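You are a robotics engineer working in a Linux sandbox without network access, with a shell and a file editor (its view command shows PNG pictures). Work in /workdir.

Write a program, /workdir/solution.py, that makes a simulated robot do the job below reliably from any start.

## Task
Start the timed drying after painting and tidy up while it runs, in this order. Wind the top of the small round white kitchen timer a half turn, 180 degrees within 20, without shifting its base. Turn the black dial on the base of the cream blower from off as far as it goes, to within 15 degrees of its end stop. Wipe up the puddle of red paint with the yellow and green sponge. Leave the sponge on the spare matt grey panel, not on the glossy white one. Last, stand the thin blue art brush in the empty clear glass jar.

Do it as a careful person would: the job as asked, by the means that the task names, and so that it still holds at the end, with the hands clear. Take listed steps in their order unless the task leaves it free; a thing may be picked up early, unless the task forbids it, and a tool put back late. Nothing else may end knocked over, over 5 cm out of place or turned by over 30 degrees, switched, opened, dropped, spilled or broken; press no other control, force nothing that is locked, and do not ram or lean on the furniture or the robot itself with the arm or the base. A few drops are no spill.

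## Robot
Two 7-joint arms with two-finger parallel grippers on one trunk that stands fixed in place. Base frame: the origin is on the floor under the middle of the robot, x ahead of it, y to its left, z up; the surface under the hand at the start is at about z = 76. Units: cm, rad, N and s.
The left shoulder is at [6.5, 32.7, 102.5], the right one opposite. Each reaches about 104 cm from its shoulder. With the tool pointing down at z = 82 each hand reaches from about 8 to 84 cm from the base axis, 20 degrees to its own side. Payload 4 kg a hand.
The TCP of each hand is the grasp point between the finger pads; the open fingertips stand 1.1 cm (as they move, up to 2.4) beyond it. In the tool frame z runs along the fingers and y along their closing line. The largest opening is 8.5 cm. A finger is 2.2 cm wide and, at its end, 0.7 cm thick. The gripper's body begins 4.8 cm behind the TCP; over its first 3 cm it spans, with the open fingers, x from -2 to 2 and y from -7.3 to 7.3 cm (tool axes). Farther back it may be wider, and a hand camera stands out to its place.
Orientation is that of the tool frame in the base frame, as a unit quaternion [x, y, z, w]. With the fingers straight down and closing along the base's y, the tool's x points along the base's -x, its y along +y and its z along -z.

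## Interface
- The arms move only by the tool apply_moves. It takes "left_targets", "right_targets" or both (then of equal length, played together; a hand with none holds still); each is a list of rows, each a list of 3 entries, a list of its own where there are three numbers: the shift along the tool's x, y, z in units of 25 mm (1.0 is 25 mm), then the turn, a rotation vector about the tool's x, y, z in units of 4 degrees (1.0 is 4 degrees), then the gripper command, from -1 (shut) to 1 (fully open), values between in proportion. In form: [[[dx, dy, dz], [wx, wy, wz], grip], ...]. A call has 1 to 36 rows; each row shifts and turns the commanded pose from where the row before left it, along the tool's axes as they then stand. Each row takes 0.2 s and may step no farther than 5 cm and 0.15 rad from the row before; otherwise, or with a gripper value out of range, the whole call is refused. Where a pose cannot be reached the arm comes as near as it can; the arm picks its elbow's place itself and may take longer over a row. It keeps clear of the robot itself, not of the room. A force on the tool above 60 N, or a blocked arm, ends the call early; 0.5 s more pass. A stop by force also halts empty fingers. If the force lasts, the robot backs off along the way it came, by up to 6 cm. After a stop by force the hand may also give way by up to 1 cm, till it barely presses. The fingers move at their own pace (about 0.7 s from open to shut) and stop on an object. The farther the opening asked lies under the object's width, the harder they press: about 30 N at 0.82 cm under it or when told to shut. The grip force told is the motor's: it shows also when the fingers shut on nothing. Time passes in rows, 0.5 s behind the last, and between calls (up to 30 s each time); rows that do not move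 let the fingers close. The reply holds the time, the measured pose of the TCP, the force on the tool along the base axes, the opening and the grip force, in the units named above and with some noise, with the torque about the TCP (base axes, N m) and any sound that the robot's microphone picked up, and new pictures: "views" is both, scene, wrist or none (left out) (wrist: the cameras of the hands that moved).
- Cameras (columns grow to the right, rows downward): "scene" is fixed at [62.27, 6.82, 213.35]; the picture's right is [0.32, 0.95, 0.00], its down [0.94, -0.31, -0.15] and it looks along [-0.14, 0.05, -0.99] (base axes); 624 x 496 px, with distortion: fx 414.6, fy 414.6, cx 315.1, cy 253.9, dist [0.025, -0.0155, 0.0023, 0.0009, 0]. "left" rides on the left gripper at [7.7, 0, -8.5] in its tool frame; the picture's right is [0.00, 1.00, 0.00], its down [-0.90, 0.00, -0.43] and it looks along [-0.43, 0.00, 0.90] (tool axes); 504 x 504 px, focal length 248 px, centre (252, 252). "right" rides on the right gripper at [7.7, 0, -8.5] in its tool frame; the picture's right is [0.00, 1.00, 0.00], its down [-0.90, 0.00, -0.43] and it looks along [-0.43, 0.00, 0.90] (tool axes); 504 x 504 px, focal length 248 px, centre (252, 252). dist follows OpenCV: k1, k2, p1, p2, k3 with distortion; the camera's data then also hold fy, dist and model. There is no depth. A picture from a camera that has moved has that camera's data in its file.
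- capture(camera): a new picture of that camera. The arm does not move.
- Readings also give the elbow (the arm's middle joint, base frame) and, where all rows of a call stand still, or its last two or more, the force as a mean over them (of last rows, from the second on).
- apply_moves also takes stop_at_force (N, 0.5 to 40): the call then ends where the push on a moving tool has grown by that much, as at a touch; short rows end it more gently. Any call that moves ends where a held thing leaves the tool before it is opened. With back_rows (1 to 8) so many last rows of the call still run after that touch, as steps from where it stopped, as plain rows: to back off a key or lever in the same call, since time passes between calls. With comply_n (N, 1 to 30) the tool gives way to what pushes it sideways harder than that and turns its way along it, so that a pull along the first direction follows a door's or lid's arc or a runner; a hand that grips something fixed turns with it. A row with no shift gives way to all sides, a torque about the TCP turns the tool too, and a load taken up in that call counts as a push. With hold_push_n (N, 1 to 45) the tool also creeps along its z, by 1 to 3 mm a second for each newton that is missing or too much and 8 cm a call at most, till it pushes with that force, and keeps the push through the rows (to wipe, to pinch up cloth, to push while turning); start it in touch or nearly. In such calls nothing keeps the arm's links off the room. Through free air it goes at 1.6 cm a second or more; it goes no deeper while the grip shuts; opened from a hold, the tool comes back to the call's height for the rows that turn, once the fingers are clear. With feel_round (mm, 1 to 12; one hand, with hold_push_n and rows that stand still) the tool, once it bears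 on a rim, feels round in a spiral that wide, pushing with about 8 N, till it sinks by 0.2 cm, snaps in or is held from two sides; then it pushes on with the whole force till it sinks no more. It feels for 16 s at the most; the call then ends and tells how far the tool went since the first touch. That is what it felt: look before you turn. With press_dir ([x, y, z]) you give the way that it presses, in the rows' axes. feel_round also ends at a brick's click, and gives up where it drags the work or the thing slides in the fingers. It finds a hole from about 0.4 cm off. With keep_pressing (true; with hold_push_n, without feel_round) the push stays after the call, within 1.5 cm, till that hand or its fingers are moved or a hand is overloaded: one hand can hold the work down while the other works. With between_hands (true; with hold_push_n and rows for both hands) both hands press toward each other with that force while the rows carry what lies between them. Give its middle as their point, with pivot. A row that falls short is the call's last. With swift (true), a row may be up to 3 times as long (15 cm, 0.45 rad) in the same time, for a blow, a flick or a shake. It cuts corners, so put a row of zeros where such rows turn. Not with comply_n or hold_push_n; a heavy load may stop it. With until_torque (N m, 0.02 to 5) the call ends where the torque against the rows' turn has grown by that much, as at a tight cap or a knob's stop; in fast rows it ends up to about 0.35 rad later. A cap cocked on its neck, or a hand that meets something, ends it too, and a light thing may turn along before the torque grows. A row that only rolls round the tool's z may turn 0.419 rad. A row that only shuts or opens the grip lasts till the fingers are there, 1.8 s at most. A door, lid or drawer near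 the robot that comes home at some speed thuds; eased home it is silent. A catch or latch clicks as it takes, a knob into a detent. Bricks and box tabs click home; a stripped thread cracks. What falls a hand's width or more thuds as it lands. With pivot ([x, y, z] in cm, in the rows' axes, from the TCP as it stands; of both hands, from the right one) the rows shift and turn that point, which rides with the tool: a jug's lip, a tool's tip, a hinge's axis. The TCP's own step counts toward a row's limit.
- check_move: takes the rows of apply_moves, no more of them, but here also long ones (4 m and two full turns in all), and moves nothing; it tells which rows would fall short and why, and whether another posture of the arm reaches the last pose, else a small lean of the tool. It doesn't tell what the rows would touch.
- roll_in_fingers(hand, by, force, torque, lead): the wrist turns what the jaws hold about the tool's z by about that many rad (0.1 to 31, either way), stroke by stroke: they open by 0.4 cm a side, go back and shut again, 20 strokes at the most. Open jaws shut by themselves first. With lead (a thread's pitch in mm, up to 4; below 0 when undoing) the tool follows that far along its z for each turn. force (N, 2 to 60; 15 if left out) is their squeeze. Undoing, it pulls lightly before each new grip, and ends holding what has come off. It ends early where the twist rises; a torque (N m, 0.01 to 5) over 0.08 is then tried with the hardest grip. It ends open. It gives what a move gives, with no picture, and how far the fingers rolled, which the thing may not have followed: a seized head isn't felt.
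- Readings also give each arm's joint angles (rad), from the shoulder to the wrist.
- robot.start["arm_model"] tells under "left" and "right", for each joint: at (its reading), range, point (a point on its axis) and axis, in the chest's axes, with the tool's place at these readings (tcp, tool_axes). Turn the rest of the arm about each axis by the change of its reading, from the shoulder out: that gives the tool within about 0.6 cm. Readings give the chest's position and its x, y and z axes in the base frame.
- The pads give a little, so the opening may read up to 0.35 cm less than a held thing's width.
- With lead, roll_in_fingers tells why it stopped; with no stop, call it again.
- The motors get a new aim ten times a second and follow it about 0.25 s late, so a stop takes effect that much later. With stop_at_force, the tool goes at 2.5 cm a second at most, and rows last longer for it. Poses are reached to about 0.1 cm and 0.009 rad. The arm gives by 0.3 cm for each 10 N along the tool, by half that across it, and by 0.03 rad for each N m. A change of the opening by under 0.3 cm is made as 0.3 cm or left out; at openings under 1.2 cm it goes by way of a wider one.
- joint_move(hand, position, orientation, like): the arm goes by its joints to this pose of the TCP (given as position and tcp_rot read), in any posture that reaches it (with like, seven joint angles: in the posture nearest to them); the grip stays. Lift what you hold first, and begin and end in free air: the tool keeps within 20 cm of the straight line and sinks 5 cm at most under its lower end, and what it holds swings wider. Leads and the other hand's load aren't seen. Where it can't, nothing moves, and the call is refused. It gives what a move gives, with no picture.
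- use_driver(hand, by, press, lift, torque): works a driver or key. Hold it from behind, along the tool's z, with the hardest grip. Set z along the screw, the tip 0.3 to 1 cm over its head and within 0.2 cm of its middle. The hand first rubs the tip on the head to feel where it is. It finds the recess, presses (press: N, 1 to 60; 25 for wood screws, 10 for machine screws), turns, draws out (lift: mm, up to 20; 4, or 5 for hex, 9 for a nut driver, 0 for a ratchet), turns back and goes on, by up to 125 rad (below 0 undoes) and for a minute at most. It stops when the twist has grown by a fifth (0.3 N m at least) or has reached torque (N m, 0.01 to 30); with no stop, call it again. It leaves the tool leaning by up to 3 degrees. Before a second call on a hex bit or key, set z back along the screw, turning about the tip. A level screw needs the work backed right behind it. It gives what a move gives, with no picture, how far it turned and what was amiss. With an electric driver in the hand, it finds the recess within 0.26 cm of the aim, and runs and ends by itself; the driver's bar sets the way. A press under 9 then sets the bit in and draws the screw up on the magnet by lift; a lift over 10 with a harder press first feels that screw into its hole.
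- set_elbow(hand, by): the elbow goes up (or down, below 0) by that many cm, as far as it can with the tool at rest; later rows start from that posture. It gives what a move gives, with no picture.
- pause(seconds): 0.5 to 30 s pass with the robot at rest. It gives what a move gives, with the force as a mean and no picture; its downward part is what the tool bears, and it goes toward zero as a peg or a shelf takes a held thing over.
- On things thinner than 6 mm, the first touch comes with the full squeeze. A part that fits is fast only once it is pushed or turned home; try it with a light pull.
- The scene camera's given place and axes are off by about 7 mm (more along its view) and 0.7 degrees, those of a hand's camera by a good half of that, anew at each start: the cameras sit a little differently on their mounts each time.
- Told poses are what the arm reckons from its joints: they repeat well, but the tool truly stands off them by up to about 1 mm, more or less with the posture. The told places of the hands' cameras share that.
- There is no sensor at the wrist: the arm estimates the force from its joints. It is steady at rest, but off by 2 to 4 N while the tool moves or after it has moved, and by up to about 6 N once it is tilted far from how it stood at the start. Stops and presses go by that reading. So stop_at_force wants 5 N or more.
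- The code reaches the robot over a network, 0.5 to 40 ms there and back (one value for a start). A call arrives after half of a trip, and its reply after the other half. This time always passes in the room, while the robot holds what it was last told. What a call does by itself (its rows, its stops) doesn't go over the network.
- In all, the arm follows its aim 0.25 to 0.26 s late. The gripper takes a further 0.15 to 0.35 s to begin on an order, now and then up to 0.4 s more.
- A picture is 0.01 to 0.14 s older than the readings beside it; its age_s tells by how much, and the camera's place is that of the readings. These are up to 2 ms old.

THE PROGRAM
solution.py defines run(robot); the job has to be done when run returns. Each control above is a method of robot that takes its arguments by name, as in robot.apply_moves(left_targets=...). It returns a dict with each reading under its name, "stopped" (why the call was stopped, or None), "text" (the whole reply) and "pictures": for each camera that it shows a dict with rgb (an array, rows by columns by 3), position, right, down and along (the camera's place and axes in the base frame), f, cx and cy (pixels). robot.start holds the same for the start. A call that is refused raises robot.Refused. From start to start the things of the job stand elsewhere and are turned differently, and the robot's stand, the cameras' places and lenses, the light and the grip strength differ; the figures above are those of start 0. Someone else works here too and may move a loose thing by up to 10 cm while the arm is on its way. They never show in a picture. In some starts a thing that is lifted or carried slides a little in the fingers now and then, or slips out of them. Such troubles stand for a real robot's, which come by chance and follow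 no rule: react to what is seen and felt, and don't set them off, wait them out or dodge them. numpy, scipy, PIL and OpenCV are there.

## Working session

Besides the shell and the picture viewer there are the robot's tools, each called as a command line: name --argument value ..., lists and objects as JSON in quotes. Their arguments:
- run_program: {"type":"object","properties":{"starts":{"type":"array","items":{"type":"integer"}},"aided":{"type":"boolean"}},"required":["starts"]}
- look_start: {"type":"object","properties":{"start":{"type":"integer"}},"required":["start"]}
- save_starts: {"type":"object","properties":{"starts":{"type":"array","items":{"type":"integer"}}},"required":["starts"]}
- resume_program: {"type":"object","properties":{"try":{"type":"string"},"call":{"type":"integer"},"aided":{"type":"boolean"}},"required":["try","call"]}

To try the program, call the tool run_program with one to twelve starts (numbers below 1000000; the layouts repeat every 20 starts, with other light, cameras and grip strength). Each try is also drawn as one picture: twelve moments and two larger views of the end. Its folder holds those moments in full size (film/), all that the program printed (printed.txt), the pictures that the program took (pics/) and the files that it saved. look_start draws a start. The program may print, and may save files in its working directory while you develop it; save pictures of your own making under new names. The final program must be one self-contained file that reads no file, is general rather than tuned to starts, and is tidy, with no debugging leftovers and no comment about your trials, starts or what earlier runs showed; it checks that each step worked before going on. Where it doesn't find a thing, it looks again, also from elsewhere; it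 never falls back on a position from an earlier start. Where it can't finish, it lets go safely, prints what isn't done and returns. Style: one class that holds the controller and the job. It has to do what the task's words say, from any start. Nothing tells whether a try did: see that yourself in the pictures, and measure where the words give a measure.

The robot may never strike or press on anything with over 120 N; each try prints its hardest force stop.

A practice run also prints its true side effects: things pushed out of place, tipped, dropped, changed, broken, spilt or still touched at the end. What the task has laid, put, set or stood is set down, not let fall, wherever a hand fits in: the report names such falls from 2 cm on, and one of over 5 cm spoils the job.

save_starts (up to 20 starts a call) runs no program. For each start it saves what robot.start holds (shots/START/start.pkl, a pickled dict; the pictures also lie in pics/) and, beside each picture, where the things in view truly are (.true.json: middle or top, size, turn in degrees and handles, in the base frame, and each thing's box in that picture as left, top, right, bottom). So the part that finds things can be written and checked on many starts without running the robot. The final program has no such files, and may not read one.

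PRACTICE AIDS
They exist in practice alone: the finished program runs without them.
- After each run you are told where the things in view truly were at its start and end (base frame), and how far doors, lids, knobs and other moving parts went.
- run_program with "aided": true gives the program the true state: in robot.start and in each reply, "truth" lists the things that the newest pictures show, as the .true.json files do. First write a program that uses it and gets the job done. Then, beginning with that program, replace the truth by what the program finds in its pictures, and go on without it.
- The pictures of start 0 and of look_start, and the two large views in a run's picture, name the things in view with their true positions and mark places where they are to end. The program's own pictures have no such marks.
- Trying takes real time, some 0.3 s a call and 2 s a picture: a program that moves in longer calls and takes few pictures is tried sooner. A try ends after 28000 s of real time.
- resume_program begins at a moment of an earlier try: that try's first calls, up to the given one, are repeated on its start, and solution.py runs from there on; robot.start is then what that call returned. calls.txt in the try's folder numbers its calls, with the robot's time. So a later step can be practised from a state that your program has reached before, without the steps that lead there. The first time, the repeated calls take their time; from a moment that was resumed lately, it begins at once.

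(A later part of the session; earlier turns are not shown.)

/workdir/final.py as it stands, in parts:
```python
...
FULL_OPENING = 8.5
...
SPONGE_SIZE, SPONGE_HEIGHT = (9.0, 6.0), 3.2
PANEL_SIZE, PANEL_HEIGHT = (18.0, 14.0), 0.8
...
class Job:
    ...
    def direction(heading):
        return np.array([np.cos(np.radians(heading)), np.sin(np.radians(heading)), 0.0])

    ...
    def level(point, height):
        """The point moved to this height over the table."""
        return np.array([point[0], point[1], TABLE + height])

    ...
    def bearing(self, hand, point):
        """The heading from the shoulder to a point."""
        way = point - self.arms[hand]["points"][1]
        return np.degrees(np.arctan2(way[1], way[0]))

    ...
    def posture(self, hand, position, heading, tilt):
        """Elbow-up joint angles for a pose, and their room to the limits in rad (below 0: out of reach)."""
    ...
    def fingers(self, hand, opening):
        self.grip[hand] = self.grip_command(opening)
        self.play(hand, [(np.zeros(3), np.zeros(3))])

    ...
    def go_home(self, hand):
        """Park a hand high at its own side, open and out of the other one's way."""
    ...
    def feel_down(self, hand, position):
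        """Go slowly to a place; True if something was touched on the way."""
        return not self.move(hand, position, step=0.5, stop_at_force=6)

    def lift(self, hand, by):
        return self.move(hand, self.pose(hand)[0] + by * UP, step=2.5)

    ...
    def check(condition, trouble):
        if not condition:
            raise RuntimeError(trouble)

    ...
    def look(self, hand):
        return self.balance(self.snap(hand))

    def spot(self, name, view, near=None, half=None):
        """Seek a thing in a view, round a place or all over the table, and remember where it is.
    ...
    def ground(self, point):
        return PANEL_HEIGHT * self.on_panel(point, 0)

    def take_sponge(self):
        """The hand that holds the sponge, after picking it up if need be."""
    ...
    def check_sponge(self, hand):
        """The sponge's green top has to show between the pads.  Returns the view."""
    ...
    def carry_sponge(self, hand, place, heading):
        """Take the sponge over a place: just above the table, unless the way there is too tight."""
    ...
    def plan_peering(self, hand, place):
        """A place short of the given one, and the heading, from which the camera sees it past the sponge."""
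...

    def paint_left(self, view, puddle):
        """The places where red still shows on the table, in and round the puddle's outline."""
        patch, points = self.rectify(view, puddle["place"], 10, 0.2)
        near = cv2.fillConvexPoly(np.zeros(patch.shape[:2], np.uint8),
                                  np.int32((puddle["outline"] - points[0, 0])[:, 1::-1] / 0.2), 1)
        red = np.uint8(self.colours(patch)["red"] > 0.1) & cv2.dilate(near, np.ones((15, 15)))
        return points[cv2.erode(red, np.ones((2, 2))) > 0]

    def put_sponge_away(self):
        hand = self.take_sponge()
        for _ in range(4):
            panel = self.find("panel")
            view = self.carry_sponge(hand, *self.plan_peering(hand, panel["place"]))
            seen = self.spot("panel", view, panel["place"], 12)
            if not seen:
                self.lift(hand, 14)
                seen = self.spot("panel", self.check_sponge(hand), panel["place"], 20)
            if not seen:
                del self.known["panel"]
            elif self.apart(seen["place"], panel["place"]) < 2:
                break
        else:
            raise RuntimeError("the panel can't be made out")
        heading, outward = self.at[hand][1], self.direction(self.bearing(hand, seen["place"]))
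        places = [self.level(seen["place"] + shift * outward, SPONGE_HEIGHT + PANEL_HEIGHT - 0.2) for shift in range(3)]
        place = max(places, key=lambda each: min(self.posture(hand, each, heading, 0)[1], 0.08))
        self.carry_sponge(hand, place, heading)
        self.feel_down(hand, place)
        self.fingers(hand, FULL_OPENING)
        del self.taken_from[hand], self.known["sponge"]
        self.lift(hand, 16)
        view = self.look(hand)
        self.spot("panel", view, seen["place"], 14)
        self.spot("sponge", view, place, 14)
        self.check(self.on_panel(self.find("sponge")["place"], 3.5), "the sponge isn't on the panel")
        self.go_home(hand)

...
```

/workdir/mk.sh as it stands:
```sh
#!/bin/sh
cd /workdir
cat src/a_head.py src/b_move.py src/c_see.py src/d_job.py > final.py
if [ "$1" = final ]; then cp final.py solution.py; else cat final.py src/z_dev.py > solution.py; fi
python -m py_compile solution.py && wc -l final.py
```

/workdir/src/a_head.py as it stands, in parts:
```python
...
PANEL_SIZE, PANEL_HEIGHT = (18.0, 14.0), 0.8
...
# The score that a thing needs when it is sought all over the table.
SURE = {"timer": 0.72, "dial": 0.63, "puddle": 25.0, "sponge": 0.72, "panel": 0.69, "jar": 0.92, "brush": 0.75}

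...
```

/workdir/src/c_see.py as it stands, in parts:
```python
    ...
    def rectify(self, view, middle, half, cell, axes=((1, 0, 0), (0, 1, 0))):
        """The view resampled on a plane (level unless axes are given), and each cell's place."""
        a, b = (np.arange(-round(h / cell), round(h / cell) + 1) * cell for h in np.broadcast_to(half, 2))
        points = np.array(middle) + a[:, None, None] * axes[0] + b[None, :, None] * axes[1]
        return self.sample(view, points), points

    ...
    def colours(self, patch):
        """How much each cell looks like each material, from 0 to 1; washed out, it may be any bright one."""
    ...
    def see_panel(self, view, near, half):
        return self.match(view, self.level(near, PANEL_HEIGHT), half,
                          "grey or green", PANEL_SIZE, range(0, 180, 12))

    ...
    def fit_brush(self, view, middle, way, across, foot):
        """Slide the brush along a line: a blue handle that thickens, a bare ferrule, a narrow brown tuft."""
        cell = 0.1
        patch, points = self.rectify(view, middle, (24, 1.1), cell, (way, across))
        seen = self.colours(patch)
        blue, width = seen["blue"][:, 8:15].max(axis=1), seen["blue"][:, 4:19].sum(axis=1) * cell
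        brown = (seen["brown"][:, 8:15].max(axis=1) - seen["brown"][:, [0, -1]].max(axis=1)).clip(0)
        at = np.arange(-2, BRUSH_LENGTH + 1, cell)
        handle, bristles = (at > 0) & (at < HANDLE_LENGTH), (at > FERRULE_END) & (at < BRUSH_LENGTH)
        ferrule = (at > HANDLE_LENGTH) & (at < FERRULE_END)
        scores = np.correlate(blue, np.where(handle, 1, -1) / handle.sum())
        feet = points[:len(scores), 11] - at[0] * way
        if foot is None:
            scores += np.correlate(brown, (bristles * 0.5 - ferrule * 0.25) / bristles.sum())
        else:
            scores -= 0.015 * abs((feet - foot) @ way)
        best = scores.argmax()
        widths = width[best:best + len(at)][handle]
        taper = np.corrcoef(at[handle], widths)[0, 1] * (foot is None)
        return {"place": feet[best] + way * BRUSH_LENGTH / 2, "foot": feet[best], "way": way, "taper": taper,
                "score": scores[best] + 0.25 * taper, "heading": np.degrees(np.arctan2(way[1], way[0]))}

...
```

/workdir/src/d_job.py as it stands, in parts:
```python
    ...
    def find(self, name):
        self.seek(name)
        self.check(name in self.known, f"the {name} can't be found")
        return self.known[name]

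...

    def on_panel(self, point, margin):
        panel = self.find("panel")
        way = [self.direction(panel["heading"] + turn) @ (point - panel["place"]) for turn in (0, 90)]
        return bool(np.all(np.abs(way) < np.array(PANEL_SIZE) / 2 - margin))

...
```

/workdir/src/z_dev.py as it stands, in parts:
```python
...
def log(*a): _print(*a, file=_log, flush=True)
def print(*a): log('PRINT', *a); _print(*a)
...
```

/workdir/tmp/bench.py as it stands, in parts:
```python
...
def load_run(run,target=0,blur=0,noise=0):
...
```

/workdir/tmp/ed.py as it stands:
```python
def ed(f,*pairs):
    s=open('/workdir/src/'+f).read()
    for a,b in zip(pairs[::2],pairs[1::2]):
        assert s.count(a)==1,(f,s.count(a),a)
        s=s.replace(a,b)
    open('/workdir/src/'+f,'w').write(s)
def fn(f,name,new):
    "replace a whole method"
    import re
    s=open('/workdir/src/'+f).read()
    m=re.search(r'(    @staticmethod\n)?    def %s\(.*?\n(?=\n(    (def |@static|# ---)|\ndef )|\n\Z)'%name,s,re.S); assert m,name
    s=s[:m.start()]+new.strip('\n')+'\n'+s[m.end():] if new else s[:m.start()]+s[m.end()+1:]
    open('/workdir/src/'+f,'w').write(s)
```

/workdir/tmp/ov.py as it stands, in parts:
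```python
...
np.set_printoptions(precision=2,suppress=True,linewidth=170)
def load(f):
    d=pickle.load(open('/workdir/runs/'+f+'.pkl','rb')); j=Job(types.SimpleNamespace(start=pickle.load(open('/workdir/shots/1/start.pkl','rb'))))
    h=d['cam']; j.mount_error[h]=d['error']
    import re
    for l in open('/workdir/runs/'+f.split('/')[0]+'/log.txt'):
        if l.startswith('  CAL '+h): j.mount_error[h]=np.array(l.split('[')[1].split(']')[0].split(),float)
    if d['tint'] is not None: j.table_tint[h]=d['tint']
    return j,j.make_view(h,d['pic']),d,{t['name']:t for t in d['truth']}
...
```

```bash
cd /workdir; cat > tmp/e.py <<'E'
from ed import *
ed('c_see.py','''        widths = width[best:best + len(at)][handle]
        taper = np.corrcoef(at[handle], widths)[0, 1] * (foot is None)
''','''        shown = np.flatnonzero(handle & (blue[best:best + len(at)] > 0.3))
        taper = np.corrcoef(shown, width[best + shown])[0, 1] if foot is None and len(shown) > 50 else 0
''')
E
(cd tmp; python e.py); ./mk.sh; python tmp/x6.py 2>&1 | tail -50
```

```text
1148 final.py
0 252
  margin 015_start24 8 s=0.49 margin=0.03 taper=0.05 err=0.3
  margin 014_start20 6 s=0.69 margin=0.18 taper=0.34 err=0.6
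  margin 013_start14 7 s=0.54 margin=0.19 taper=0.00 err=0.2
  margin 014_start14 7 s=0.55 margin=0.19 taper=-0.01 err=0.2
  margin 015_start25 6 s=0.83 margin=0.24 taper=0.49 err=0.8
  margin 014_start7 6 s=0.78 margin=0.25 taper=0.27 err=0.5
  margin 015_start31 6 s=0.81 margin=0.32 taper=0.53 err=0.3
  margin 013_start16 3 s=0.82 margin=0.34 taper=0.68 err=0.6
  margin 015_start34 7 s=0.71 margin=0.35 taper=0.22 err=0.2
  err 013_start18 8 s=0.62 margin=0.44 taper=0.87 err=8.7
  err 015_start27 8 s=0.69 margin=0.42 taper=0.84 err=6.8
  err 014_start7 8 s=0.62 margin=0.45 taper=0.89 err=6.4
  err 015_start31 40 s=0.91 margin=0.43 taper=0.87 err=4.5
  err 015_start31 50 s=0.95 margin=0.46 taper=0.92 err=4.4
  err 015_start31 35 s=0.95 margin=0.43 taper=0.86 err=4.4
  err 015_start31 45 s=0.96 margin=0.46 taper=0.93 err=4.4
  err 015_start31 55 s=0.97 margin=0.47 taper=0.93 err=4.4
  err 015_start31 65 s=0.97 margin=0.44 taper=0.89 err=3.9
[-0.01  0.59  0.82  0.86  0.9 ] [np.float64(0.88), np.float64(0.89), np.float64(1.02), np.float64(1.05), np.float64(1.11), np.float64(1.15), np.float64(1.16), np.float64(1.16)]
130 242
  margin 015_start34 7 s=0.52 margin=0.10 taper=-0.06 err=0.2
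  margin 015_start24 8 s=0.52 margin=0.11 taper=0.17 err=1.8
  margin 015_start27 6 s=0.67 margin=0.13 taper=0.19 err=0.6
  margin 015_start25 6 s=0.61 margin=0.14 taper=0.27 err=1.1
  margin 015_start33 6 s=0.75 margin=0.21 taper=0.43 err=0.4
  margin 014_start21 7 s=0.61 margin=0.22 taper=0.19 err=0.2
  margin 015_start29 6 s=0.64 margin=0.22 taper=0.41 err=0.8
  margin 014_start20 6 s=0.65 margin=0.23 taper=0.48 err=2.2
  margin 013_start16 3 s=0.81 margin=0.25 taper=0.57 err=0.5
  err 015_start27 8 s=0.58 margin=0.41 taper=0.83 err=7.5
  err 015_start31 35 s=0.91 margin=0.32 taper=0.60 err=4.1
  err 015_start31 65 s=0.94 margin=0.38 taper=0.82 err=3.2
  err 014_start20 6 s=0.65 margin=0.23 taper=0.48 err=2.2
  err 015_start31 60 s=0.93 margin=0.43 taper=0.85 err=2.0
  err 015_start24 8 s=0.52 margin=0.11 taper=0.17 err=1.8
  err 015_start31 55 s=0.91 margin=0.33 taper=0.64 err=1.5
  err 014_start13 6 s=0.97 margin=0.36 taper=0.72 err=1.2
  err 013_start13 6 s=0.97 margin=0.36 taper=0.71 err=1.1
[-0.06  0.55  0.73  0.82  0.86] [np.float64(0.71), np.float64(0.74), np.float64(0.78), np.float64(0.86), np.float64(0.88), np.float64(0.91), np.float64(0.98), np.float64(1.02)]
```

```bash
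cd /workdir; cat > tmp/e.py <<'E'
from ed import *
ed('c_see.py',' "taper": taper,','')
ed('a_head.py','"brush": 0.75','"brush": 0.7')
fn('d_job.py','on_panel','''
    def on_panel(self, points, margin):
        panel = self.find("panel")
        axes = np.array([self.direction(panel["heading"] + turn) for turn in (0, 90)])
        return np.all(abs((points - panel["place"]) @ axes.T) < np.array(PANEL_SIZE) / 2 - margin, axis=-1)

    def panel_stayed(self, view):
        """Whether the panel's outline is where it was, as far as it shows past the sponge."""
        patch, points = self.rectify(view, self.known["panel"]["place"], 14, 0.25)
        seen = self.colours(patch)
        beside = self.on_panel(points, -3) & ~self.on_panel(points, -1.2)
        wrong = (seen["table"] * self.on_panel(points, 1.2) + seen["pale"] * beside) * (1 - seen["washed out"])
        return wrong.sum() * 0.25 ** 2
''')
E
(cd tmp; python e.py); ./mk.sh; cat > tmp/x7.py <<'E'
import sys; sys.path.insert(0,'tmp')
from bench import *
def f(a):
    run,t=a; j,D,spots=load_run(run,t,*((1.0,3) if 0<t<170 else ())); o=[]
    ns=[s[1] for s in spots if s[0]=='panel' and s[1]>20]
    if not ns or run=='015_start25': return []
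    p=max((j.see_panel(D[n]['view'],(35,-40),20) for n in (1,2,5)),key=lambda p:p['score'])
    for r in (0,3,5,8):
        v=[]
        for a in range(0,360,45 if r else 360):
            j.known['panel']={**p,'place':p['place']+r*j.direction(a)}; v.append(j.panel_stayed(D[ns[0]]['view']))
        o.append(min(v))
    return [o]
runs=sorted(r[5:] for r in glob.glob('runs/01[345]_*'))
for t in (0,270):
    R=np.array(sum(Pool(2).map(f,[(r,t) for r in runs]),[])); print(t); print(R.T.round())
E
python tmp/x7.py
```

```text
1156 final.py
0
[[ 2.  2.  1.  2.  1.  1.  3.  2.  2.  1.  8.  1.  2.  2.  2.  1.  2.  1.  1.  3.  2.  1.  1.  1.  2.  1.]
 [19. 23. 18. 20. 22. 26. 11.  9. 23. 23. 18. 14. 17. 11. 17. 20.  8. 21. 18. 14.  5.  9.  8. 18.  7. 22.]
 [22. 21. 22. 19. 24. 39. 12. 21. 21. 24. 20. 12. 26. 12. 16. 24. 13. 28. 16. 21. 13. 23. 21. 23. 21. 21.]
 [34. 27. 37. 20. 31. 42. 21. 37. 27. 31. 16. 15. 32. 21. 14. 36. 24. 35. 18. 34. 26. 16. 37. 35. 37. 27.]]
270
[[ 2.  2.  4.  2.  2.  2.  3.  2.  3.  2. 10.  2.  2.  2.  3.  2.  3.  1.  2.  4.  3.  1.  3.  2.  2.  3.]
 [ 2.  5. 10. 13.  5.  2. 10.  4. 12.  5. 14.  7.  5.  7.  3.  4.  7.  7.  2.  6.  8.  6.  6.  5.  3. 11.]
 [ 3.  4. 16. 19.  5.  3.  7.  6. 14.  5. 14.  3.  8. 11.  1.  6.  8. 10.  1.  6.  9. 13.  9.  5. 11. 12.]
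 [ 4.  6. 28. 19.  7. 11. 18. 18. 16.  7. 18.  5. 12. 20.  2.  5. 17. 15.  3.  9. 15. 15. 11. 10. 22. 17.]]
```

```bash
cd /workdir; cat > tmp/e.py <<'E'
from ed import *
ed('d_job.py','return wrong.sum() * 0.25 ** 2','return wrong.sum() * 0.25 ** 2 < 9',
'return PANEL_HEIGHT * self.on_panel(point, 0)','return PANEL_HEIGHT if self.on_panel(point, 0) else 0')
fn('d_job.py','put_sponge_away','''
    def put_sponge_away(self):
        hand, panel = self.take_sponge(), self.find("panel")["place"]
        if not self.panel_stayed(self.carry_sponge(hand, *self.plan_peering(hand, panel))):
            self.lift(hand, 14)
            if not self.spot("panel", self.check_sponge(hand), panel, 20):
                del self.known["panel"]
            panel = self.find("panel")["place"]
        heading, outward = self.at[hand][1], self.direction(self.bearing(hand, panel))
        places = [self.level(panel + shift * outward, SPONGE_HEIGHT + PANEL_HEIGHT - 0.2) for shift in range(3)]
        place = max(places, key=lambda each: min(self.posture(hand, each, heading, 0)[1], 0.08))
        self.carry_sponge(hand, place, heading)
        self.feel_down(hand, place)
        self.fingers(hand, FULL_OPENING)
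        del self.taken_from[hand], self.known["sponge"]
        self.lift(hand, 16)
        view = self.look(hand)
        self.spot("panel", view, panel, 14)
        self.spot("sponge", view, place, 14)
        self.check(self.on_panel(self.find("sponge")["place"], 3.5), "the sponge isn't on the panel")
        self.go_home(hand)
''')
ed('z_dev.py','    def paint_left','''    def panel_stayed(self, view):
        r = super().panel_stayed(view); log('  STAYED', r); return r
    def paint_left''')
E
(cd tmp; python e.py); ./mk.sh; sed -i 's/def load(f):/def load_old(f):/' tmp/ov.py; grep -n 'rgb' final.py | cut -c1-170
```

```text
1148 final.py
286:                "rgb": cv2.GaussianBlur(picture["rgb"].astype(np.float32) + 3, (0, 0), 0.6)}
309:        rgb, tint = view["rgb"], self.table_tint[view["hand"]]
312:        red = np.median(reds) if len(reds) > 50 else np.percentile(rgb[..., 0], 70)
314:        return {**view, "rgb": np.float32(np.dstack([rgb / table, rgb.max(axis=2) > WASHED_OUT]))}
322:        return cv2.remap(view["rgb"], self.project(view, points), None, cv2.INTER_LINEAR)
335:        light = np.log(np.max([view["rgb"][..., 1] for view in views], axis=0).clip(0.1, 0.9))
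```

run_program --starts '[25,31,35,36,37,38]' --aided true

```text
start 25: the program ran to its end; ended at 265 s after 148 calls; force stops 0; side effects: none; picture: runs/019_start25/film.png
truly, at the start (base frame, cm): dial middle [75.7, -7.4, 80.8], turned to 0.0 degrees (shut 0.0, open 355.0); blower dial middle [91.8, 5.9, 81.3], turned to -0.0 degrees (shut 0.0, open 100.0); sponge middle [36.9, -10.2, 77.6]; bare panel top [35.1, -42.8, 76.8], turned -8.0 degrees; art brush middle [43.2, 60.0, 76.5], turned 77.0 degrees; rinsing jar middle [31.1, 23.0, 80.7], turned 34.0 degrees; veined round pebble middle [49.1, 6.0, 76.7], turned 66.0 degrees; chipped pebble middle [50.6, 6.0, 76.8], turned 111.0 degrees; round pebble middle [50.0, 4.4, 76.9], turned -29.0 degrees; large angular pebble middle [52.9, 5.9, 77.1], turned -136.0 degrees; veined angular pebble middle [51.9, 3.6, 76.7], turned 40.0 degrees; speckled round pebble middle [50.0, 2.7, 76.7], turned -142.0 degrees; angular pebble middle [54.7, 5.0, 76.8], turned 112.0 degrees; angular pebble middle [53.7, 3.5, 76.9], turned -60.0 degrees; speckled chipped pebble middle [56.3, 5.7, 76.8], turned 171.0 degrees; speckled long pebble middle [51.2, 2.1, 76.6], turned 34.0 degrees
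truly, at the end (base frame, cm): dial middle [75.7, -7.7, 80.8], turned to 173.7 degrees (shut 0.0, open 355.0); blower dial middle [91.6, 5.8, 81.3], turned to 100.0 degrees (shut 0.0, open 100.0); sponge middle [35.2, -43.4, 78.4]; bare panel top [35.1, -42.8, 76.8], turned -8.0 degrees; art brush middle [29.6, 20.5, 85.9], turned -120.0 degrees; rinsing jar middle [31.1, 23.0, 80.7], turned 34.0 degrees; veined round pebble middle [49.1, 6.0, 76.7], turned 66.0 degrees; small long pebble middle [50.0, 7.2, 76.6], turned -166.0 degrees; round pebble middle [50.0, 4.4, 76.9], turned -29.0 degrees; chipped pebble middle [50.6, 6.0, 76.8], turned 111.0 degrees; large angular pebble middle [52.9, 5.9, 77.1], turned -136.0 degrees; speckled round pebble middle [50.0, 2.7, 76.7], turned -142.0 degrees; veined angular pebble middle [51.9, 3.6, 76.7], turned 40.0 degrees; small veined round pebble middle [49.9, 1.3, 76.7], turned -80.0 degrees; speckled long pebble middle [51.2, 2.1, 76.6], turned 34.0 degrees; angular pebble middle [53.7, 3.5, 76.9], turned -60.0 degrees
truly, parts that move: dial turns from 0 (shut) to 355 (open) degrees: 0 at the start, 0 to 188.8 on the way, 173.7 at the end; blower dial turns from 0 (shut) to 100 (open) degrees: -0 at the start, -0 to 100 on the way, 100 at the end; blower fan turns from 0 (shut) to 360 (open) degrees: -0 at the start, -0 to 218501 on the way, 218501 at the end
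All done.

start 31: the program ran to its end; ended at 297 s after 169 calls; force stops 0; side effects: none; picture: runs/019_start31/film.png
truly, at the start (base frame, cm): dial middle [60.2, 23.2, 80.8], turned to 0.0 degrees (shut 0.0, open 355.0); blower dial middle [91.8, 10.9, 81.3], turned to -0.0 degrees (shut 0.0, open 100.0); sponge middle [31.9, -5.6, 77.6]; bare panel top [31.4, -34.4, 76.8], turned -166.0 degrees; art brush middle [42.5, 62.0, 76.5], turned 142.0 degrees; rinsing jar middle [24.0, 35.6, 80.7], turned 175.0 degrees; large long pebble middle [49.2, -3.1, 76.8], turned 97.0 degrees; large long pebble middle [49.5, -5.8, 76.8], turned -49.0 degrees; speckled round pebble middle [49.7, 0.4, 76.8], turned -159.0 degrees; large angular pebble middle [50.8, -1.7, 77.0], turned 99.0 degrees; round pebble middle [50.6, -4.9, 76.7], turned -37.0 degrees; round pebble middle [49.5, 2.6, 77.0], turned 125.0 degrees; small veined angular pebble middle [49.8, -11.4, 76.8], turned 37.0 degrees; large veined round pebble middle [52.3, -3.6, 76.9], turned 54.0 degrees; angular pebble middle [52.3, -5.7, 76.8], turned 97.0 degrees; round pebble middle [51.8, 0.3, 76.8], turned -108.0 degrees
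truly, at the end (base frame, cm): dial middle [59.6, 23.2, 80.8], turned to 171.9 degrees (shut 0.0, open 355.0); blower dial middle [91.7, 11.1, 81.3], turned to 100.0 degrees (shut 0.0, open 100.0); sponge middle [32.3, -34.2, 78.4]; bare panel top [31.4, -34.4, 76.8], turned -166.0 degrees; art brush middle [23.1, 32.8, 85.9], turned -104.0 degrees; rinsing jar middle [24.0, 35.6, 80.7], turned 175.0 degrees; round pebble middle [50.0, 9.4, 76.9], turned -29.0 degrees; chipped pebble middle [50.6, 11.0, 76.8], turned 111.0 degrees; speckled round pebble middle [50.0, 7.7, 76.7], turned -142.0 degrees; large angular pebble middle [52.9, 10.9, 77.1], turned -136.0 degrees; veined angular pebble middle [51.9, 8.6, 76.7], turned 40.0 degrees; speckled long pebble middle [51.2, 7.1, 76.6], turned 34.0 degrees; speckled round pebble middle [50.0, 4.5, 76.7], turned 147.0 degrees; speckled round pebble middle [51.5, 5.6, 77.0], turned -163.0 degrees; angular pebble middle [53.7, 8.5, 76.9], turned -60.0 degrees; round pebble middle [49.5, 2.6, 77.0], turned 125.0 degrees
truly, parts that move: dial turns from 0 (shut) to 355 (open) degrees: 0 at the start, 0 to 191.8 on the way, 171.9 at the end; blower dial turns from 0 (shut) to 100 (open) degrees: -0 at the start, -0 to 100 on the way, 100 at the end; blower fan turns from 0 (shut) to 360 (open) degrees: -0 at the start, -0 to 228953 on the way, 228953 at the end
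stand_brush: the left arm was stopped: stopped in row 8 (left hand): the held thing left the tool; the commanded pose is now the measured one
All done.

start 35: the program ran to its end; ended at 254 s after 145 calls; force stops 0; side effects: none; picture: runs/019_start35/film.png
truly, at the start (base frame, cm): dial middle [77.1, 3.5, 80.8], turned to 0.0 degrees (shut 0.0, open 355.0); blower dial middle [91.8, 5.9, 81.3], turned to -0.0 degrees (shut 0.0, open 100.0); sponge middle [25.8, -11.6, 77.6]; bare panel top [32.9, -37.4, 76.8], turned -97.0 degrees; art brush middle [37.9, 42.7, 76.5], turned 86.0 degrees; rinsing jar middle [27.0, 12.5, 80.7], turned -149.0 degrees; large long pebble middle [49.2, -8.1, 76.8], turned 97.0 degrees; large long pebble middle [49.5, -10.8, 76.8], turned -49.0 degrees; speckled round pebble middle [49.7, -4.6, 76.8], turned -159.0 degrees; round pebble middle [50.6, -9.9, 76.7], turned -37.0 degrees; large angular pebble middle [50.8, -6.7, 77.0], turned 99.0 degrees; round pebble middle [49.5, -2.4, 77.0], turned 125.0 degrees; large speckled angular pebble middle [50.0, -18.4, 77.0], turned 53.0 degrees; veined round pebble middle [49.1, 6.0, 76.7], turned 66.0 degrees; large veined round pebble middle [52.3, -8.6, 76.9], turned 54.0 degrees; angular pebble middle [52.3, -10.7, 76.8], turned 97.0 degrees
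truly, at the end (base frame, cm): dial middle [77.4, 3.6, 80.8], turned to 170.7 degrees (shut 0.0, open 355.0); blower dial middle [91.6, 6.1, 81.3], turned to 100.0 degrees (shut 0.0, open 100.0); sponge middle [33.0, -37.0, 78.4]; bare panel top [32.9, -37.4, 76.8], turned -97.0 degrees; art brush middle [28.2, 15.1, 85.9], turned 62.0 degrees; rinsing jar middle [27.0, 12.5, 80.7], turned -149.0 degrees; round pebble middle [50.0, 4.4, 76.9], turned -29.0 degrees; small veined round pebble middle [49.0, 3.6, 76.6], turned -67.0 degrees; speckled round pebble middle [50.0, 2.7, 76.7], turned -142.0 degrees; small chipped pebble middle [49.0, 0.5, 76.6], turned -116.0 degrees; veined round pebble middle [49.1, 6.0, 76.7], turned 66.0 degrees; small veined round pebble middle [49.9, 1.3, 76.7], turned -80.0 degrees; round pebble middle [49.5, -2.4, 77.0], turned 125.0 degrees; speckled round pebble middle [50.0, -0.5, 76.7], turned 147.0 degrees; speckled round pebble middle [51.5, 0.6, 77.0], turned -163.0 degrees; chipped pebble middle [50.6, 6.0, 76.8], turned 111.0 degrees
truly, parts that move: dial turns from 0 (shut) to 355 (open) degrees: 0 at the start, 0 to 184.8 on the way, 170.7 at the end; blower dial turns from 0 (shut) to 100 (open) degrees: -0 at the start, -0 to 100 on the way, 100 at the end; blower fan turns from 0 (shut) to 360 (open) degrees: -0 at the start, -0 to 221699 on the way, 221699 at the end
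All done.

start 36: the program ran to its end; ended at 255 s after 146 calls; force stops 0; side effects: none; picture: runs/019_start36/film.png
truly, at the start (base frame, cm): dial middle [74.2, -8.1, 80.8], turned to 0.0 degrees (shut 0.0, open 355.0); blower dial middle [91.8, 5.9, 81.3], turned to -0.0 degrees (shut 0.0, open 100.0); sponge middle [24.2, 5.8, 77.6]; bare panel top [33.9, -31.0, 76.8], turned 144.0 degrees; art brush middle [44.8, 25.3, 76.5], turned -104.0 degrees; rinsing jar middle [28.0, 35.7, 80.7], turned -172.0 degrees; measuring jug middle [73.0, -68.0, 98.2], turned -30.0 degrees; sorting dish middle [55.0, -43.5, 77.4], turned -90.0 degrees; round pebble middle [49.4, -34.8, 76.7], turned 66.0 degrees; round pebble middle [52.3, -35.0, 76.8], turned 47.0 degrees; veined angular pebble middle [50.9, -34.0, 76.9], turned 114.0 degrees; veined round pebble middle [54.1, -34.6, 77.0], turned -78.0 degrees; round pebble middle [49.4, -33.0, 76.7], turned -12.0 degrees; angular pebble middle [52.2, -33.6, 76.8], turned -104.0 degrees; speckled long pebble middle [57.3, -34.9, 76.7], turned -146.0 degrees; speckled chipped pebble middle [56.1, -33.8, 76.8], turned -170.0 degrees
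truly, at the end (base frame, cm): dial middle [74.2, -8.1, 80.8], turned to 176.4 degrees (shut 0.0, open 355.0); blower dial middle [91.6, 5.7, 81.3], turned to 100.0 degrees (shut 0.0, open 100.0); sponge middle [33.9, -30.9, 78.4]; bare panel top [33.9, -31.0, 76.8], turned 144.0 degrees; art brush middle [27.1, 32.9, 85.9], turned -105.0 degrees; rinsing jar middle [28.0, 35.7, 80.7], turned -172.0 degrees; large angular pebble middle [52.9, 5.9, 77.1], turned -136.0 degrees; round pebble middle [50.0, 4.4, 76.9], turned -29.0 degrees; veined angular pebble middle [51.9, 3.6, 76.7], turned 40.0 degrees; speckled round pebble middle [50.0, 2.7, 76.7], turned -142.0 degrees; angular pebble middle [53.7, 3.5, 76.9], turned -60.0 degrees; speckled chipped pebble middle [56.3, 5.7, 76.8], turned 171.0 degrees; round pebble middle [52.9, 2.0, 76.7], turned 158.0 degrees; speckled round pebble middle [51.5, 0.6, 77.0], turned -163.0 degrees; large speckled long pebble middle [55.2, 2.8, 76.9], turned 74.0 degrees; angular pebble middle [58.0, 4.3, 76.8], turned -86.0 degrees
truly, parts that move: dial turns from 0 (shut) to 355 (open) degrees: 0 at the start, 0 to 190.6 on the way, 176.4 at the end; blower dial turns from 0 (shut) to 100 (open) degrees: -0 at the start, -0 to 100 on the way, 100 at the end; blower fan turns from 0 (shut) to 360 (open) degrees: -0 at the start, -0 to 199703 on the way, 199703 at the end
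All done.

start 37: the program ran to its end; ended at 265 s after 155 calls; force stops 0; side effects: none; picture: runs/019_start37/film.png
truly, at the start (base frame, cm): dial middle [63.1, 19.5, 80.8], turned to 0.0 degrees (shut 0.0, open 355.0); blower dial middle [91.8, 10.9, 81.3], turned to -0.0 degrees (shut 0.0, open 100.0); sponge middle [27.6, -4.5, 77.6]; bare panel top [35.3, -36.0, 76.8], turned 153.0 degrees; art brush middle [26.0, 57.1, 76.5], turned -102.0 degrees; rinsing jar middle [33.5, 38.5, 80.7], turned -17.0 degrees; large long pebble middle [49.2, -3.1, 76.8], turned 97.0 degrees; large long pebble middle [49.5, -5.8, 76.8], turned -49.0 degrees; speckled round pebble middle [49.7, 0.4, 76.8], turned -159.0 degrees; round pebble middle [49.5, 2.6, 77.0], turned 125.0 degrees; large angular pebble middle [50.8, -1.7, 77.0], turned 99.0 degrees; round pebble middle [50.6, -4.9, 76.7], turned -37.0 degrees; speckled round pebble middle [50.0, 4.5, 76.7], turned 147.0 degrees; large veined round pebble middle [52.3, -3.6, 76.9], turned 54.0 degrees; round pebble middle [51.8, 0.3, 76.8], turned -108.0 degrees; long pebble middle [51.3, 1.7, 76.7], turned -131.0 degrees
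truly, at the end (base frame, cm): dial middle [62.9, 19.6, 80.8], turned to 179.0 degrees (shut 0.0, open 355.0); blower dial middle [91.7, 11.1, 81.3], turned to 100.0 degrees (shut 0.0, open 100.0); sponge middle [35.8, -35.4, 78.4]; bare panel top [35.3, -36.0, 76.8], turned 153.0 degrees; art brush middle [34.6, 35.7, 85.9], turned -75.0 degrees; rinsing jar middle [33.5, 38.5, 80.7], turned -17.0 degrees; paper sheet middle [65.0, 40.0, 76.0], its own corners [[50.2, 50.5, 76.0], [50.2, 29.5, 76.1], [79.9, 29.5, 76.1], [79.9, 50.5, 76.0]], 100% lying open; glued panel middle [65.7, 40.7, 76.4], turned -88.0 degrees; red-tipped slat middle [67.7, 51.8, 77.2], turned -92.0 degrees; painted board middle [65.5, 58.6, 76.4], turned -91.0 degrees; veined round pebble middle [49.1, 11.0, 76.7], turned 66.0 degrees; blue-dabbed slat middle [68.1, 54.5, 77.2], turned -91.0 degrees; glue brush middle [35.0, 85.0, 76.4], turned -90.0 degrees; round pebble middle [50.0, 9.4, 76.9], turned -29.0 degrees; chipped pebble middle [50.6, 11.0, 76.8], turned 111.0 degrees; red-streaked slat middle [68.2, 57.8, 77.2], turned -92.0 degrees
truly, parts that move: dial turns from 0 (shut) to 355 (open) degrees: 0 at the start, 0 to 194.1 on the way, 179 at the end; blower dial turns from 0 (shut) to 100 (open) degrees: -0 at the start, -0 to 100 on the way, 100 at the end; blower fan turns from 0 (shut) to 360 (open) degrees: -0 at the start, -0 to 217019 on the way, 217019 at the end
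All done.

start 38: the program ran to its end; ended at 262 s after 149 calls; force stops 0; side effects: none; picture: runs/019_start38/film.png
truly, at the start (base frame, cm): dial middle [70.9, -7.5, 80.8], turned to 0.0 degrees (shut 0.0, open 355.0); blower dial middle [91.8, 10.9, 81.3], turned to -0.0 degrees (shut 0.0, open 100.0); sponge middle [32.7, -7.4, 77.6]; bare panel top [33.6, -30.9, 76.8], turned -111.0 degrees; art brush middle [37.5, 46.1, 76.5], turned 175.0 degrees; rinsing jar middle [33.3, 32.5, 80.7], turned 55.0 degrees; large speckled angular pebble middle [50.0, -13.4, 77.0], turned 53.0 degrees; round pebble middle [49.6, -17.0, 76.8], turned 138.0 degrees; chipped pebble middle [50.1, -15.3, 76.8], turned -110.0 degrees; small veined angular pebble middle [49.8, -11.4, 76.8], turned 37.0 degrees; large veined angular pebble middle [50.2, -19.4, 77.1], turned 115.0 degrees; round pebble middle [52.2, -14.4, 77.0], turned -165.0 degrees; angular pebble middle [51.7, -16.5, 76.8], turned -22.0 degrees; small angular pebble middle [51.2, -11.5, 76.7], turned -151.0 degrees; small angular pebble middle [49.3, -20.8, 76.7], turned -108.0 degrees; angular pebble middle [52.2, -18.6, 76.8], turned 29.0 degrees
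truly, at the end (base frame, cm): dial middle [70.9, -7.6, 80.8], turned to 176.4 degrees (shut 0.0, open 355.0); sponge middle [33.7, -31.1, 78.4]; bare panel top [33.6, -30.9, 76.8], turned -111.0 degrees; art brush middle [33.2, 29.6, 85.9], turned -91.0 degrees; rinsing jar middle [33.3, 32.5, 80.7], turned 55.0 degrees; chipped pebble middle [50.6, 11.0, 76.8], turned 111.0 degrees; large angular pebble middle [52.9, 10.9, 77.1], turned -136.0 degrees; round pebble middle [50.0, 9.4, 76.9], turned -29.0 degrees; veined angular pebble middle [51.9, 8.6, 76.7], turned 40.0 degrees; speckled round pebble middle [50.0, 7.7, 76.7], turned -142.0 degrees; angular pebble middle [53.7, 8.5, 76.9], turned -60.0 degrees; speckled chipped pebble middle [56.3, 10.7, 76.8], turned 171.0 degrees; speckled round pebble middle [51.5, 5.6, 77.0], turned -163.0 degrees; large speckled long pebble middle [55.2, 7.8, 76.9], turned 74.0 degrees; angular pebble middle [58.0, 9.3, 76.8], turned -86.0 degrees; angular pebble middle [53.8, 5.5, 76.9], turned -110.0 degrees
truly, parts that move: dial turns from 0 (shut) to 355 (open) degrees: 0 at the start, 0 to 191.7 on the way, 176.4 at the end; blower dial turns from 0 (shut) to 100 (open) degrees: -0 at the start, -0 to 100 on the way, 100 at the end; blower fan turns from 0 (shut) to 360 (open) degrees: -0 at the start, -0 to 200171 on the way, 200171 at the end
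All done.
```

```bash
cd /workdir; tmp/L 019_start31 'STEP stand' | grep -v LOOK | head -42 | cut -c1-200; tmp/L 019_start35 'STEP wind' 'STEP turn' | cut -c1-170
```

```text
STEP stand_brush 220.7
 t=223.0 l n=9 p=[ 23.35 36.26 103.97] h=0.1 t=4.1 F=[1.6, 1.0, -0.6] w=8.51 g=0.1 
 SPOT jar v32 [23.5 35.7] s=1.21 h=0 err [-0.5 0.1]
 t=227.8 l n=21 p=[39.92 63.82 91.4 ] h=141.6 t=-0.2 F=[0.6, -0.4, -0.8] w=8.51 g=0.1 
 t=229.4 l n=1 p=[39.92 63.82 91.41] h=141.6 t=-0.2 F=[0.5, -0.3, -0.8] w=3.51 g=0.1 
 SPOT brush v33 [42.32 61.84] s=1.63 h=142 err [-0.18 -0.16]
 t=230.9 l n=5 p=[40.06 63.54 82.9 ] h=142.1 t=0.0 F=[0.4, -0.4, 0.1] w=3.51 g=0.0 
 SPOT brush v34 [42.33 61.84] s=1.68 h=142 err [-0.17 -0.16]
 t=231.7 l n=1 p=[40.21 63.54 82.96] h=142.1 t=0.1 F=[-0.2, 0.9, -0.6] w=3.51 g=0.0 
 t=234.4 l n=11 p=[40.15 63.56 78.46] h=141.6 t=0.0 F=[1.1, 0.6, 0.6] w=3.51 g=0.0 {'stop_at_force': 6} 
 SPOT brush v35 [42.28 61.86] s=1.54 h=142 err [-0.22 -0.14]
 t=235.4 l n=2 p=[40.13 63.54 78.45] h=142.5 t=0.1 F=[1.2, 0.9, 0.5] w=3.51 g=0.0 
 t=236.7 l n=1 p=[40.13 63.55 78.45] h=142.5 t=0.1 F=[1.2, 0.8, 0.5] w=0.93 g=20.0 
 t=237.8 l n=3 p=[40.22 63.55 82.47] h=142.0 t=-0.1 F=[1.5, -0.2, -1.1] w=0.93 g=19.8 
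 t=240.5 l n=6 p=[ 40.05 63.52 103.5 ] h=142.0 t=0.0 F=[0.8, 0.6, -1.1] w=0.93 g=20.2 
 t=242.3 l n=36 p=[ 36.75 57.98 103.5 ] h=94.6 t=0.0 F=[0.1, 0.6, -0.3] w=0.0 g=15.2 STOP row 8 (left hand): the held thing left the tool; the command
PRINT stand_brush: the left arm was stopped: STOP row 8 (left hand): the held thing left the tool; the commanded pose is now the measured one
 t=243.2 r n=2 p=[ 38.01 -54.02 112.04] h=-19.9 t=0.0 F=[-0.5, 1.7, -0.4] w=8.47 g=0.0 
 t=245.0 l n=6 p=[ 36.73 57.97 115.47] h=94.6 t=-0.0 F=[-0.4, 1.2, -0.4] w=0.0 g=14.9 
 t=248.1 l n=13 p=[ 38.03 54.03 112.08] h=19.9 t=-0.2 F=[0.7, 0.2, 0.0] w=0.0 g=15.0 
 t=249.8 l n=1 p=[ 38.04 54.03 112.09] h=19.9 t=-0.1 F=[0.8, 0.2, 0.1] w=8.47 g=0.1 
 t=252.1 l n=9 p=[ 23.45 35.71 103.99] h=0.3 t=3.9 F=[0.9, 0.5, 0.3] w=8.51 g=0.1 
 SPOT jar v36 [23.5 35.7] s=1.24 h=0 err [-0.5 0.1]
 t=254.3 l n=8 p=[ 42.03 35.89 112.02] h=-0.5 t=0.1 F=[0.7, -0.2, -0.1] w=8.47 g=0.1 
 SPOT brush v37 [36.37 60.44] s=1.30 h=103 err [-0.43 0.64]
 t=256.7 l n=8 p=[ 37.93 54.03 111.97] h=20.3 t=-0.0 F=[0.2, -0.2, 0.6] w=8.47 g=0.0 
 t=260.1 l n=14 p=[35.75 63.16 91.44] h=103.1 t=0.3 F=[0.5, 1.5, -0.1] w=8.51 g=0.1 
 t=261.6 l n=1 p=[35.75 63.17 91.44] h=103.1 t=0.3 F=[0.4, 1.8, 0.2] w=3.55 g=0.0 
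 SPOT brush v38 [36.51 59.81] s=1.63 h=103 err [-0.29 0.01]
 t=263.2 l n=5 p=[35.89 62.41 82.97] h=103.6 t=-0.1 F=[0.8, 0.4, 1.0] w=3.55 g=0.1 
 SPOT brush v39 [36.51 59.77] s=1.68 h=103 err [-0.29 -0.03]
 t=263.9 l n=1 p=[35.93 62.5 82.99] h=103.1 t=-0.0 F=[0.7, 1.0, 0.6] w=3.55 g=0.1 
 t=266.6 l n=11 p=[35.79 62.46 78.47] h=103.1 t=-0.3 F=[-0.9, 1.0, 0.3] w=3.55 g=0.0 {'stop_at_force': 6} 
 SPOT brush v40 [36.53 59.77] s=1.51 h=103 err [-0.27 -0.03]
 t=267.6 l n=2 p=[35.89 62.45 78.46] h=103.1 t=0.3 F=[-0.3, 1.1, 0.7] w=3.55 g=0.1 
 t=268.9 l n=1 p=[35.89 62.44 78.38] h=103.6 t=0.2 F=[-0.7, 0.6, 0.3] w=0.93 g=19.7 
 t=270.0 l n=3 p=[35.84 62.45 82.45] h=103.1 t=-0.0 F=[1.6, -0.4, -0.6] w=0.93 g=19.9 
 t=272.8 l n=6 p=[ 35.89 62.4 103.48] h=103.1 t=0.3 F=[-0.6, 1.0, 0.0] w=0.93 g=19.8 
 t=279.3 l n=30 p=[ 22.68 32.33 103.52] h=-105.1 t=0.1 F=[1.3, 2.0, -0.5] w=0.93 g=19.4 
 t=281.8 l n=10 p=[ 22.71 32.48 103.25] h=-104.7 t=68.3 F=[1.4, 0.2, -0.9] w=0.93 g=19.2 
 t=286.3 r n=20 p=[ 33.12 19.25 105.94] h=-60.0 t=-27.9 F=[0.2, 1.4, -0.9] w=8.47 g=0.1 
 SPOT jar v41 [23.8 36.15] s=0.82 h=0 err [-0.2 0.55]
STEP wind_timer 53.8
 t=78.0 l n=18 p=[72.32 2.53 94.15] h=9.9 t=22.4 F=[0.5, 1.2, 2.8] w=8.51 g=0.1 
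 t=78.8 l n=1 p=[72.32 2.53 94.16] h=9.9 t=22.4 F=[0.4, 1.2, 2.9] w=8.51 g=0.0 
 LOOK v11 left  {'base': 150.0}
 SPOT timer v11 [77.3 3.55] s=0.96 h=0 err [0.2 0.05]
 t=80.3 l n=5 p=[75.65 3.31 86.36] h=10.4 t=21.6 F=[0.1, -0.9, 1.9] w=8.51 g=0.1 
 LOOK v12 left  {'base': 150.0}
 SPOT timer v12 [77.35 3.59] s=0.95 h=0 err [0.25 0.09]
 t=81.1 l n=1 p=[75.71 3.2 86.39] h=9.9 t=22.1 F=[-1.5, 0.9, 2.9] w=8.51 g=0.0 
 t=83.8 l n=11 p=[77.32 3.63 82.18] h=10.4 t=22.0 F=[0.5, 1.3, 4.1] w=8.51 g=0.0 {'stop_at_force': 6} 
 LOOK v13 left  {'base': 150.0}
 SPOT timer v13 [77.4 3.55] s=0.88 h=0 err [0.3 0.05]
 t=84.8 l n=2 p=[77.38 3.59 82.18] h=9.9 t=22.0 F=[0.5, 2.2, 3.5] w=8.51 g=0.0 
 t=85.7 l n=2 p=[77.4 3.45 82.27] h=10.2 t=22.1 F=[2.0, 1.7, 4.9] w=8.51 g=0.0 
 t=87.5 l n=1 p=[77.41 3.45 82.32] h=10.3 t=22.1 F=[1.8, 1.6, 6.2] w=6.16 g=43.9 
 t=88.8 l n=4 p=[77.4 3.46 82.32] h=9.8 t=22.5 F=[0.8, 1.7, 19.1] w=6.16 g=44.0 
 t=91.4 l n=10 p=[77.29 3.2 82.33] h=-55.8 t=22.9 F=[0.2, -2.4, 16.8] w=6.16 g=43.9 
 t=92.3 l n=2 p=[77.38 3.49 82.36] h=-55.9 t=22.3 F=[0.9, 0.0, 6.3] w=6.16 g=43.3 
 t=93.4 l n=1 p=[77.38 3.61 82.12] h=-55.9 t=21.8 F=[2.3, -0.1, 2.6] w=8.51 g=0.0 
 t=95.9 l n=10 p=[77.39 3.58 82.16] h=9.9 t=22.1 F=[-0.2, 1.0, 5.1] w=8.51 g=0.1 
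 t=97.7 l n=1 p=[77.39 3.61 82.16] h=10.1 t=22.0 F=[0.0, -0.1, 4.6] w=6.19 g=43.1 
 t=99.0 l n=4 p=[77.39 3.6 82.15] h=10.1 t=22.3 F=[-3.5, 1.8, 18.1] w=6.19 g=43.8 
 t=101.5 l n=10 p=[77.37 3.48 82.17] h=-55.8 t=22.6 F=[-0.7, 1.9, 16.2] w=6.19 g=43.4 
 t=102.4 l n=2 p=[77.4 3.53 82.2 ] h=-55.9 t=22.4 F=[-1.2, 1.1, 4.7] w=6.19 g=43.8 
 t=103.7 l n=1 p=[77.4 3.58 82.15] h=-55.9 t=21.9 F=[0.1, 2.1, 3.0] w=8.51 g=0.0 
 t=106.2 l n=10 p=[77.36 3.54 82.15] h=10.0 t=22.3 F=[0.3, 2.6, 2.3] w=8.51 g=0.1 
 t=108.2 l n=1 p=[77.38 3.58 82.18] h=10.0 t=22.1 F=[0.7, 2.3, 3.1] w=6.16 g=43.1 
 t=109.6 l n=4 p=[77.47 3.6 82.16] h=10.1 t=22.3 F=[-2.0, 3.9, 15.7] w=6.16 g=42.7 
 t=111.9 l n=9 p=[77.51 3.53 82.17] h=-52.4 t=22.7 F=[-0.3, 1.8, 13.7] w=6.16 g=42.7 
 t=112.8 l n=2 p=[77.43 3.58 82.21] h=-52.6 t=22.1 F=[1.1, 2.9, 3.6] w=6.16 g=43.0 
 t=114.1 l n=1 p=[77.43 3.59 82.21] h=-52.6 t=22.1 F=[1.3, 3.0, 2.1] w=8.51 g=0.1 
 t=115.8 l n=5 p=[74.53 7.46 94.19] h=-52.6 t=22.0 F=[1.2, 2.1, 2.8] w=8.51 g=0.1 
 LOOK v14 left  {'base': 140.0}
 SPOT timer v14 [77.54 3.55] s=0.96 h=0 err [ 0.14 -0.05]
END wind_timer True 115.8 cpu 0.8 wound 195.0 dialled False
STEP turn_dial 115.8
```

```bash
cd /workdir; cat > tmp/x8.py <<'E'
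import glob,pickle,re,numpy as np
for run in sorted(glob.glob('runs/01[459]_*')):
    Y=[];
    for f in sorted(glob.glob(run+'/v??.pkl')):
        T={t['name']:t for t in pickle.load(open(f,'rb'))['truth']}
        if 'kitchen timer' in T or 'dial' in T: Y.append((f[-6:-4],T.get('kitchen timer',{}).get('yaw'),T.get('dial',{}).get('now'),T.get('dial',{}).get('centre')))
    a=[y for y in Y if y[2] is not None and y[2]<1]; b=[y for y in Y if y[2] is not None and y[2]>100]
    if not b: continue
    ya=[y[1] for y in a if y[1] is not None]; yb=[y[1] for y in b if y[1] is not None]
    L=open(run+'/log.txt').read().split('STEP wind')[1].split('END')[0]
    F=re.findall(r'(\w) n=\d+ p=.*? t=(\S+) F=\[(.*?)\] Tz=(\S+) w=(\S+) g=(\S+)',L); F=[f for f in F if float(f[5])>10]
    print(run[5:],'now %.0f'%b[0][2],'yaw',ya and yb and yb[0]-ya[-1],'shift',(np.array(b[0][3])-a[-1][3])[:2].round(1),F[0][0],'tilt',F[0][1],'g',F[0][5],'Fz',[round(float(f[2].split()[2])) for f in F])
E
python tmp/x8.py
```

```text
014_start13 now 190 yaw -3.0 shift [ 0.1 -0.1] l tilt 22.2 g 30.1 Fz [-2, 12, 14, 4, 5, 16, 17, 5, -2, 11, 15, 3]
014_start14 now 190 yaw -4.0 shift [0.2 0. ] r tilt 12.2 g 29.2 Fz [0, 13, 12, 0, 0, 14, 12, -2, 0, 12, 11, 0]
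014_start17 now 192 yaw -1.0 shift [0.3 0. ] l tilt -0.2 g 33.0 Fz [0, 19, 18, 0, -2, 18, 18, 0, -1, 18, 19, 0]
014_start20 now 190 yaw -5.0 shift [ 0.1 -0.1] l tilt 12.2 g 24.3 Fz [1, 16, 20, 5, 0, 12, 13, 1, 0, 13, 15, 4]
014_start21 now 191 yaw -2.0 shift [-0.2  0. ] l tilt 0.1 g 40.1 Fz [1, 17, 15, 2, 3, 19, 18, 4, 3, 17, 19, 2]
014_start22 now 191 yaw -3.0 shift [ 0.  -0.1] r tilt 11.8 g 27.7 Fz [0, 17, 15, 1, -1, 14, 13, 0, 1, 16, 14, -1]
014_start4 now 193 yaw 0.0 shift [-0.1  0. ] r tilt 0.3 g 25.5 Fz [3, 19, 18, 2, 0, 16, 16, 0, 0, 17, 16, 2]
014_start7 now 191 yaw -3.0 shift [ 0.1 -0.1] l tilt -0.1 g 36.7 Fz [-1, 16, 18, 1, 0, 16, 15, -1, 1, 19, 18, 1]
015_start23 now 188 yaw -6.0 shift [0.  0.3] r tilt 12.0 g 20.7 Fz [2, 17, 16, 2, 2, 17, 15, 2, 2, 16, 15, 2]
015_start24 now 193 yaw 0.0 shift [ 0.  -0.1] r tilt -0.5 g 44.3 Fz [1, 18, 17, 2, 0, 16, 15, 1, 0, 16, 15, 1]
015_start26 now 192 yaw -2.0 shift [-0.3  0. ] l tilt 0.3 g 21.0 Fz [1, 14, 14, 0, 1, 14, 16, 0, 2, 16, 17, 2]
015_start27 now 190 yaw -3.0 shift [0.1 0.1] l tilt 0.4 g 40.2 Fz [1, 18, 15, 3, -1, 16, 16, 1, -2, 14, 16, 0]
015_start28 now 192 yaw -1.0 shift [ 0.  -0.1] l tilt 0.0 g 20.8 Fz [1, 19, 20, -1, -2, 18, 16, -2, -1, 19, 15, -2]
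015_start29 now 190 yaw -6.0 shift [0.2 0. ] r tilt 12.2 g 30.7 Fz [0, 16, 14, 0, 1, 18, 18, 3, 0, 15, 17, 2]
015_start30 now 193 yaw 1.0 shift [-0.3  0. ] l tilt -0.2 g 25.3 Fz [2, 21, 19, 1, 4, 24, 25, 3, 1, 19, 20, 0]
015_start31 now 186 yaw -7.0 shift [-0.1  0.2] l tilt -0.5 g 19.7 Fz [0, 17, 16, 0, 0, 17, 14, 0, 0, 17, 16, 1]
015_start32 now 192 yaw -1.0 shift [0. 0.] r tilt 12.1 g 41.3 Fz [-2, 13, 13, -1, 1, 16, 15, 0, -3, 12, 14, 0]
015_start33 now 192 yaw -1.0 shift [ 0.1 -0.2] l tilt 21.7 g 35.3 Fz [2, 14, 15, 2, 2, 14, 17, 4, -1, 10, 13, 2]
015_start34 now 192 yaw -2.0 shift [-0.1  0.1] r tilt 12.2 g 26.4 Fz [2, 15, 15, 2, 0, 14, 12, 2, 0, 13, 13, 2]
019_start25 now 188 yaw -6.0 shift [ 0.  -0.3] r tilt 11.9 g 39.6 Fz [1, 14, 11, -2, 3, 16, 16, 3, 0, 13, 15, 2]
019_start31 now 190 yaw -4.0 shift [-0.6  0. ] l tilt 0.2 g 19.4 Fz [2, 17, 15, -2, 0, 17, 15, -2, 3, 17, 15, 0]
019_start35 now 184 yaw -10.0 shift [0.3 0.1] l tilt 22.1 g 43.9 Fz [6, 19, 17, 6, 5, 18, 16, 5, 3, 16, 14, 4]
019_start36 now 190 yaw -2.0 shift [0. 0.] r tilt 12.3 g 20.2 Fz [2, 16, 12, 0, 0, 15, 14, 1, 0, 15, 13, 0]
019_start37 now 194 yaw 1.0 shift [-0.2  0.1] l tilt -0.3 g 28.8 Fz [2, 21, 20, 2, 1, 19, 18, 1, 0, 20, 18, -1]
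019_start38 now 191 yaw -3.0 shift [ 0.  -0.1] r tilt 12.1 g 22.7 Fz [0, 16, 15, 1, 0, 14, 15, 2, 0, 15, 15, 2]
```

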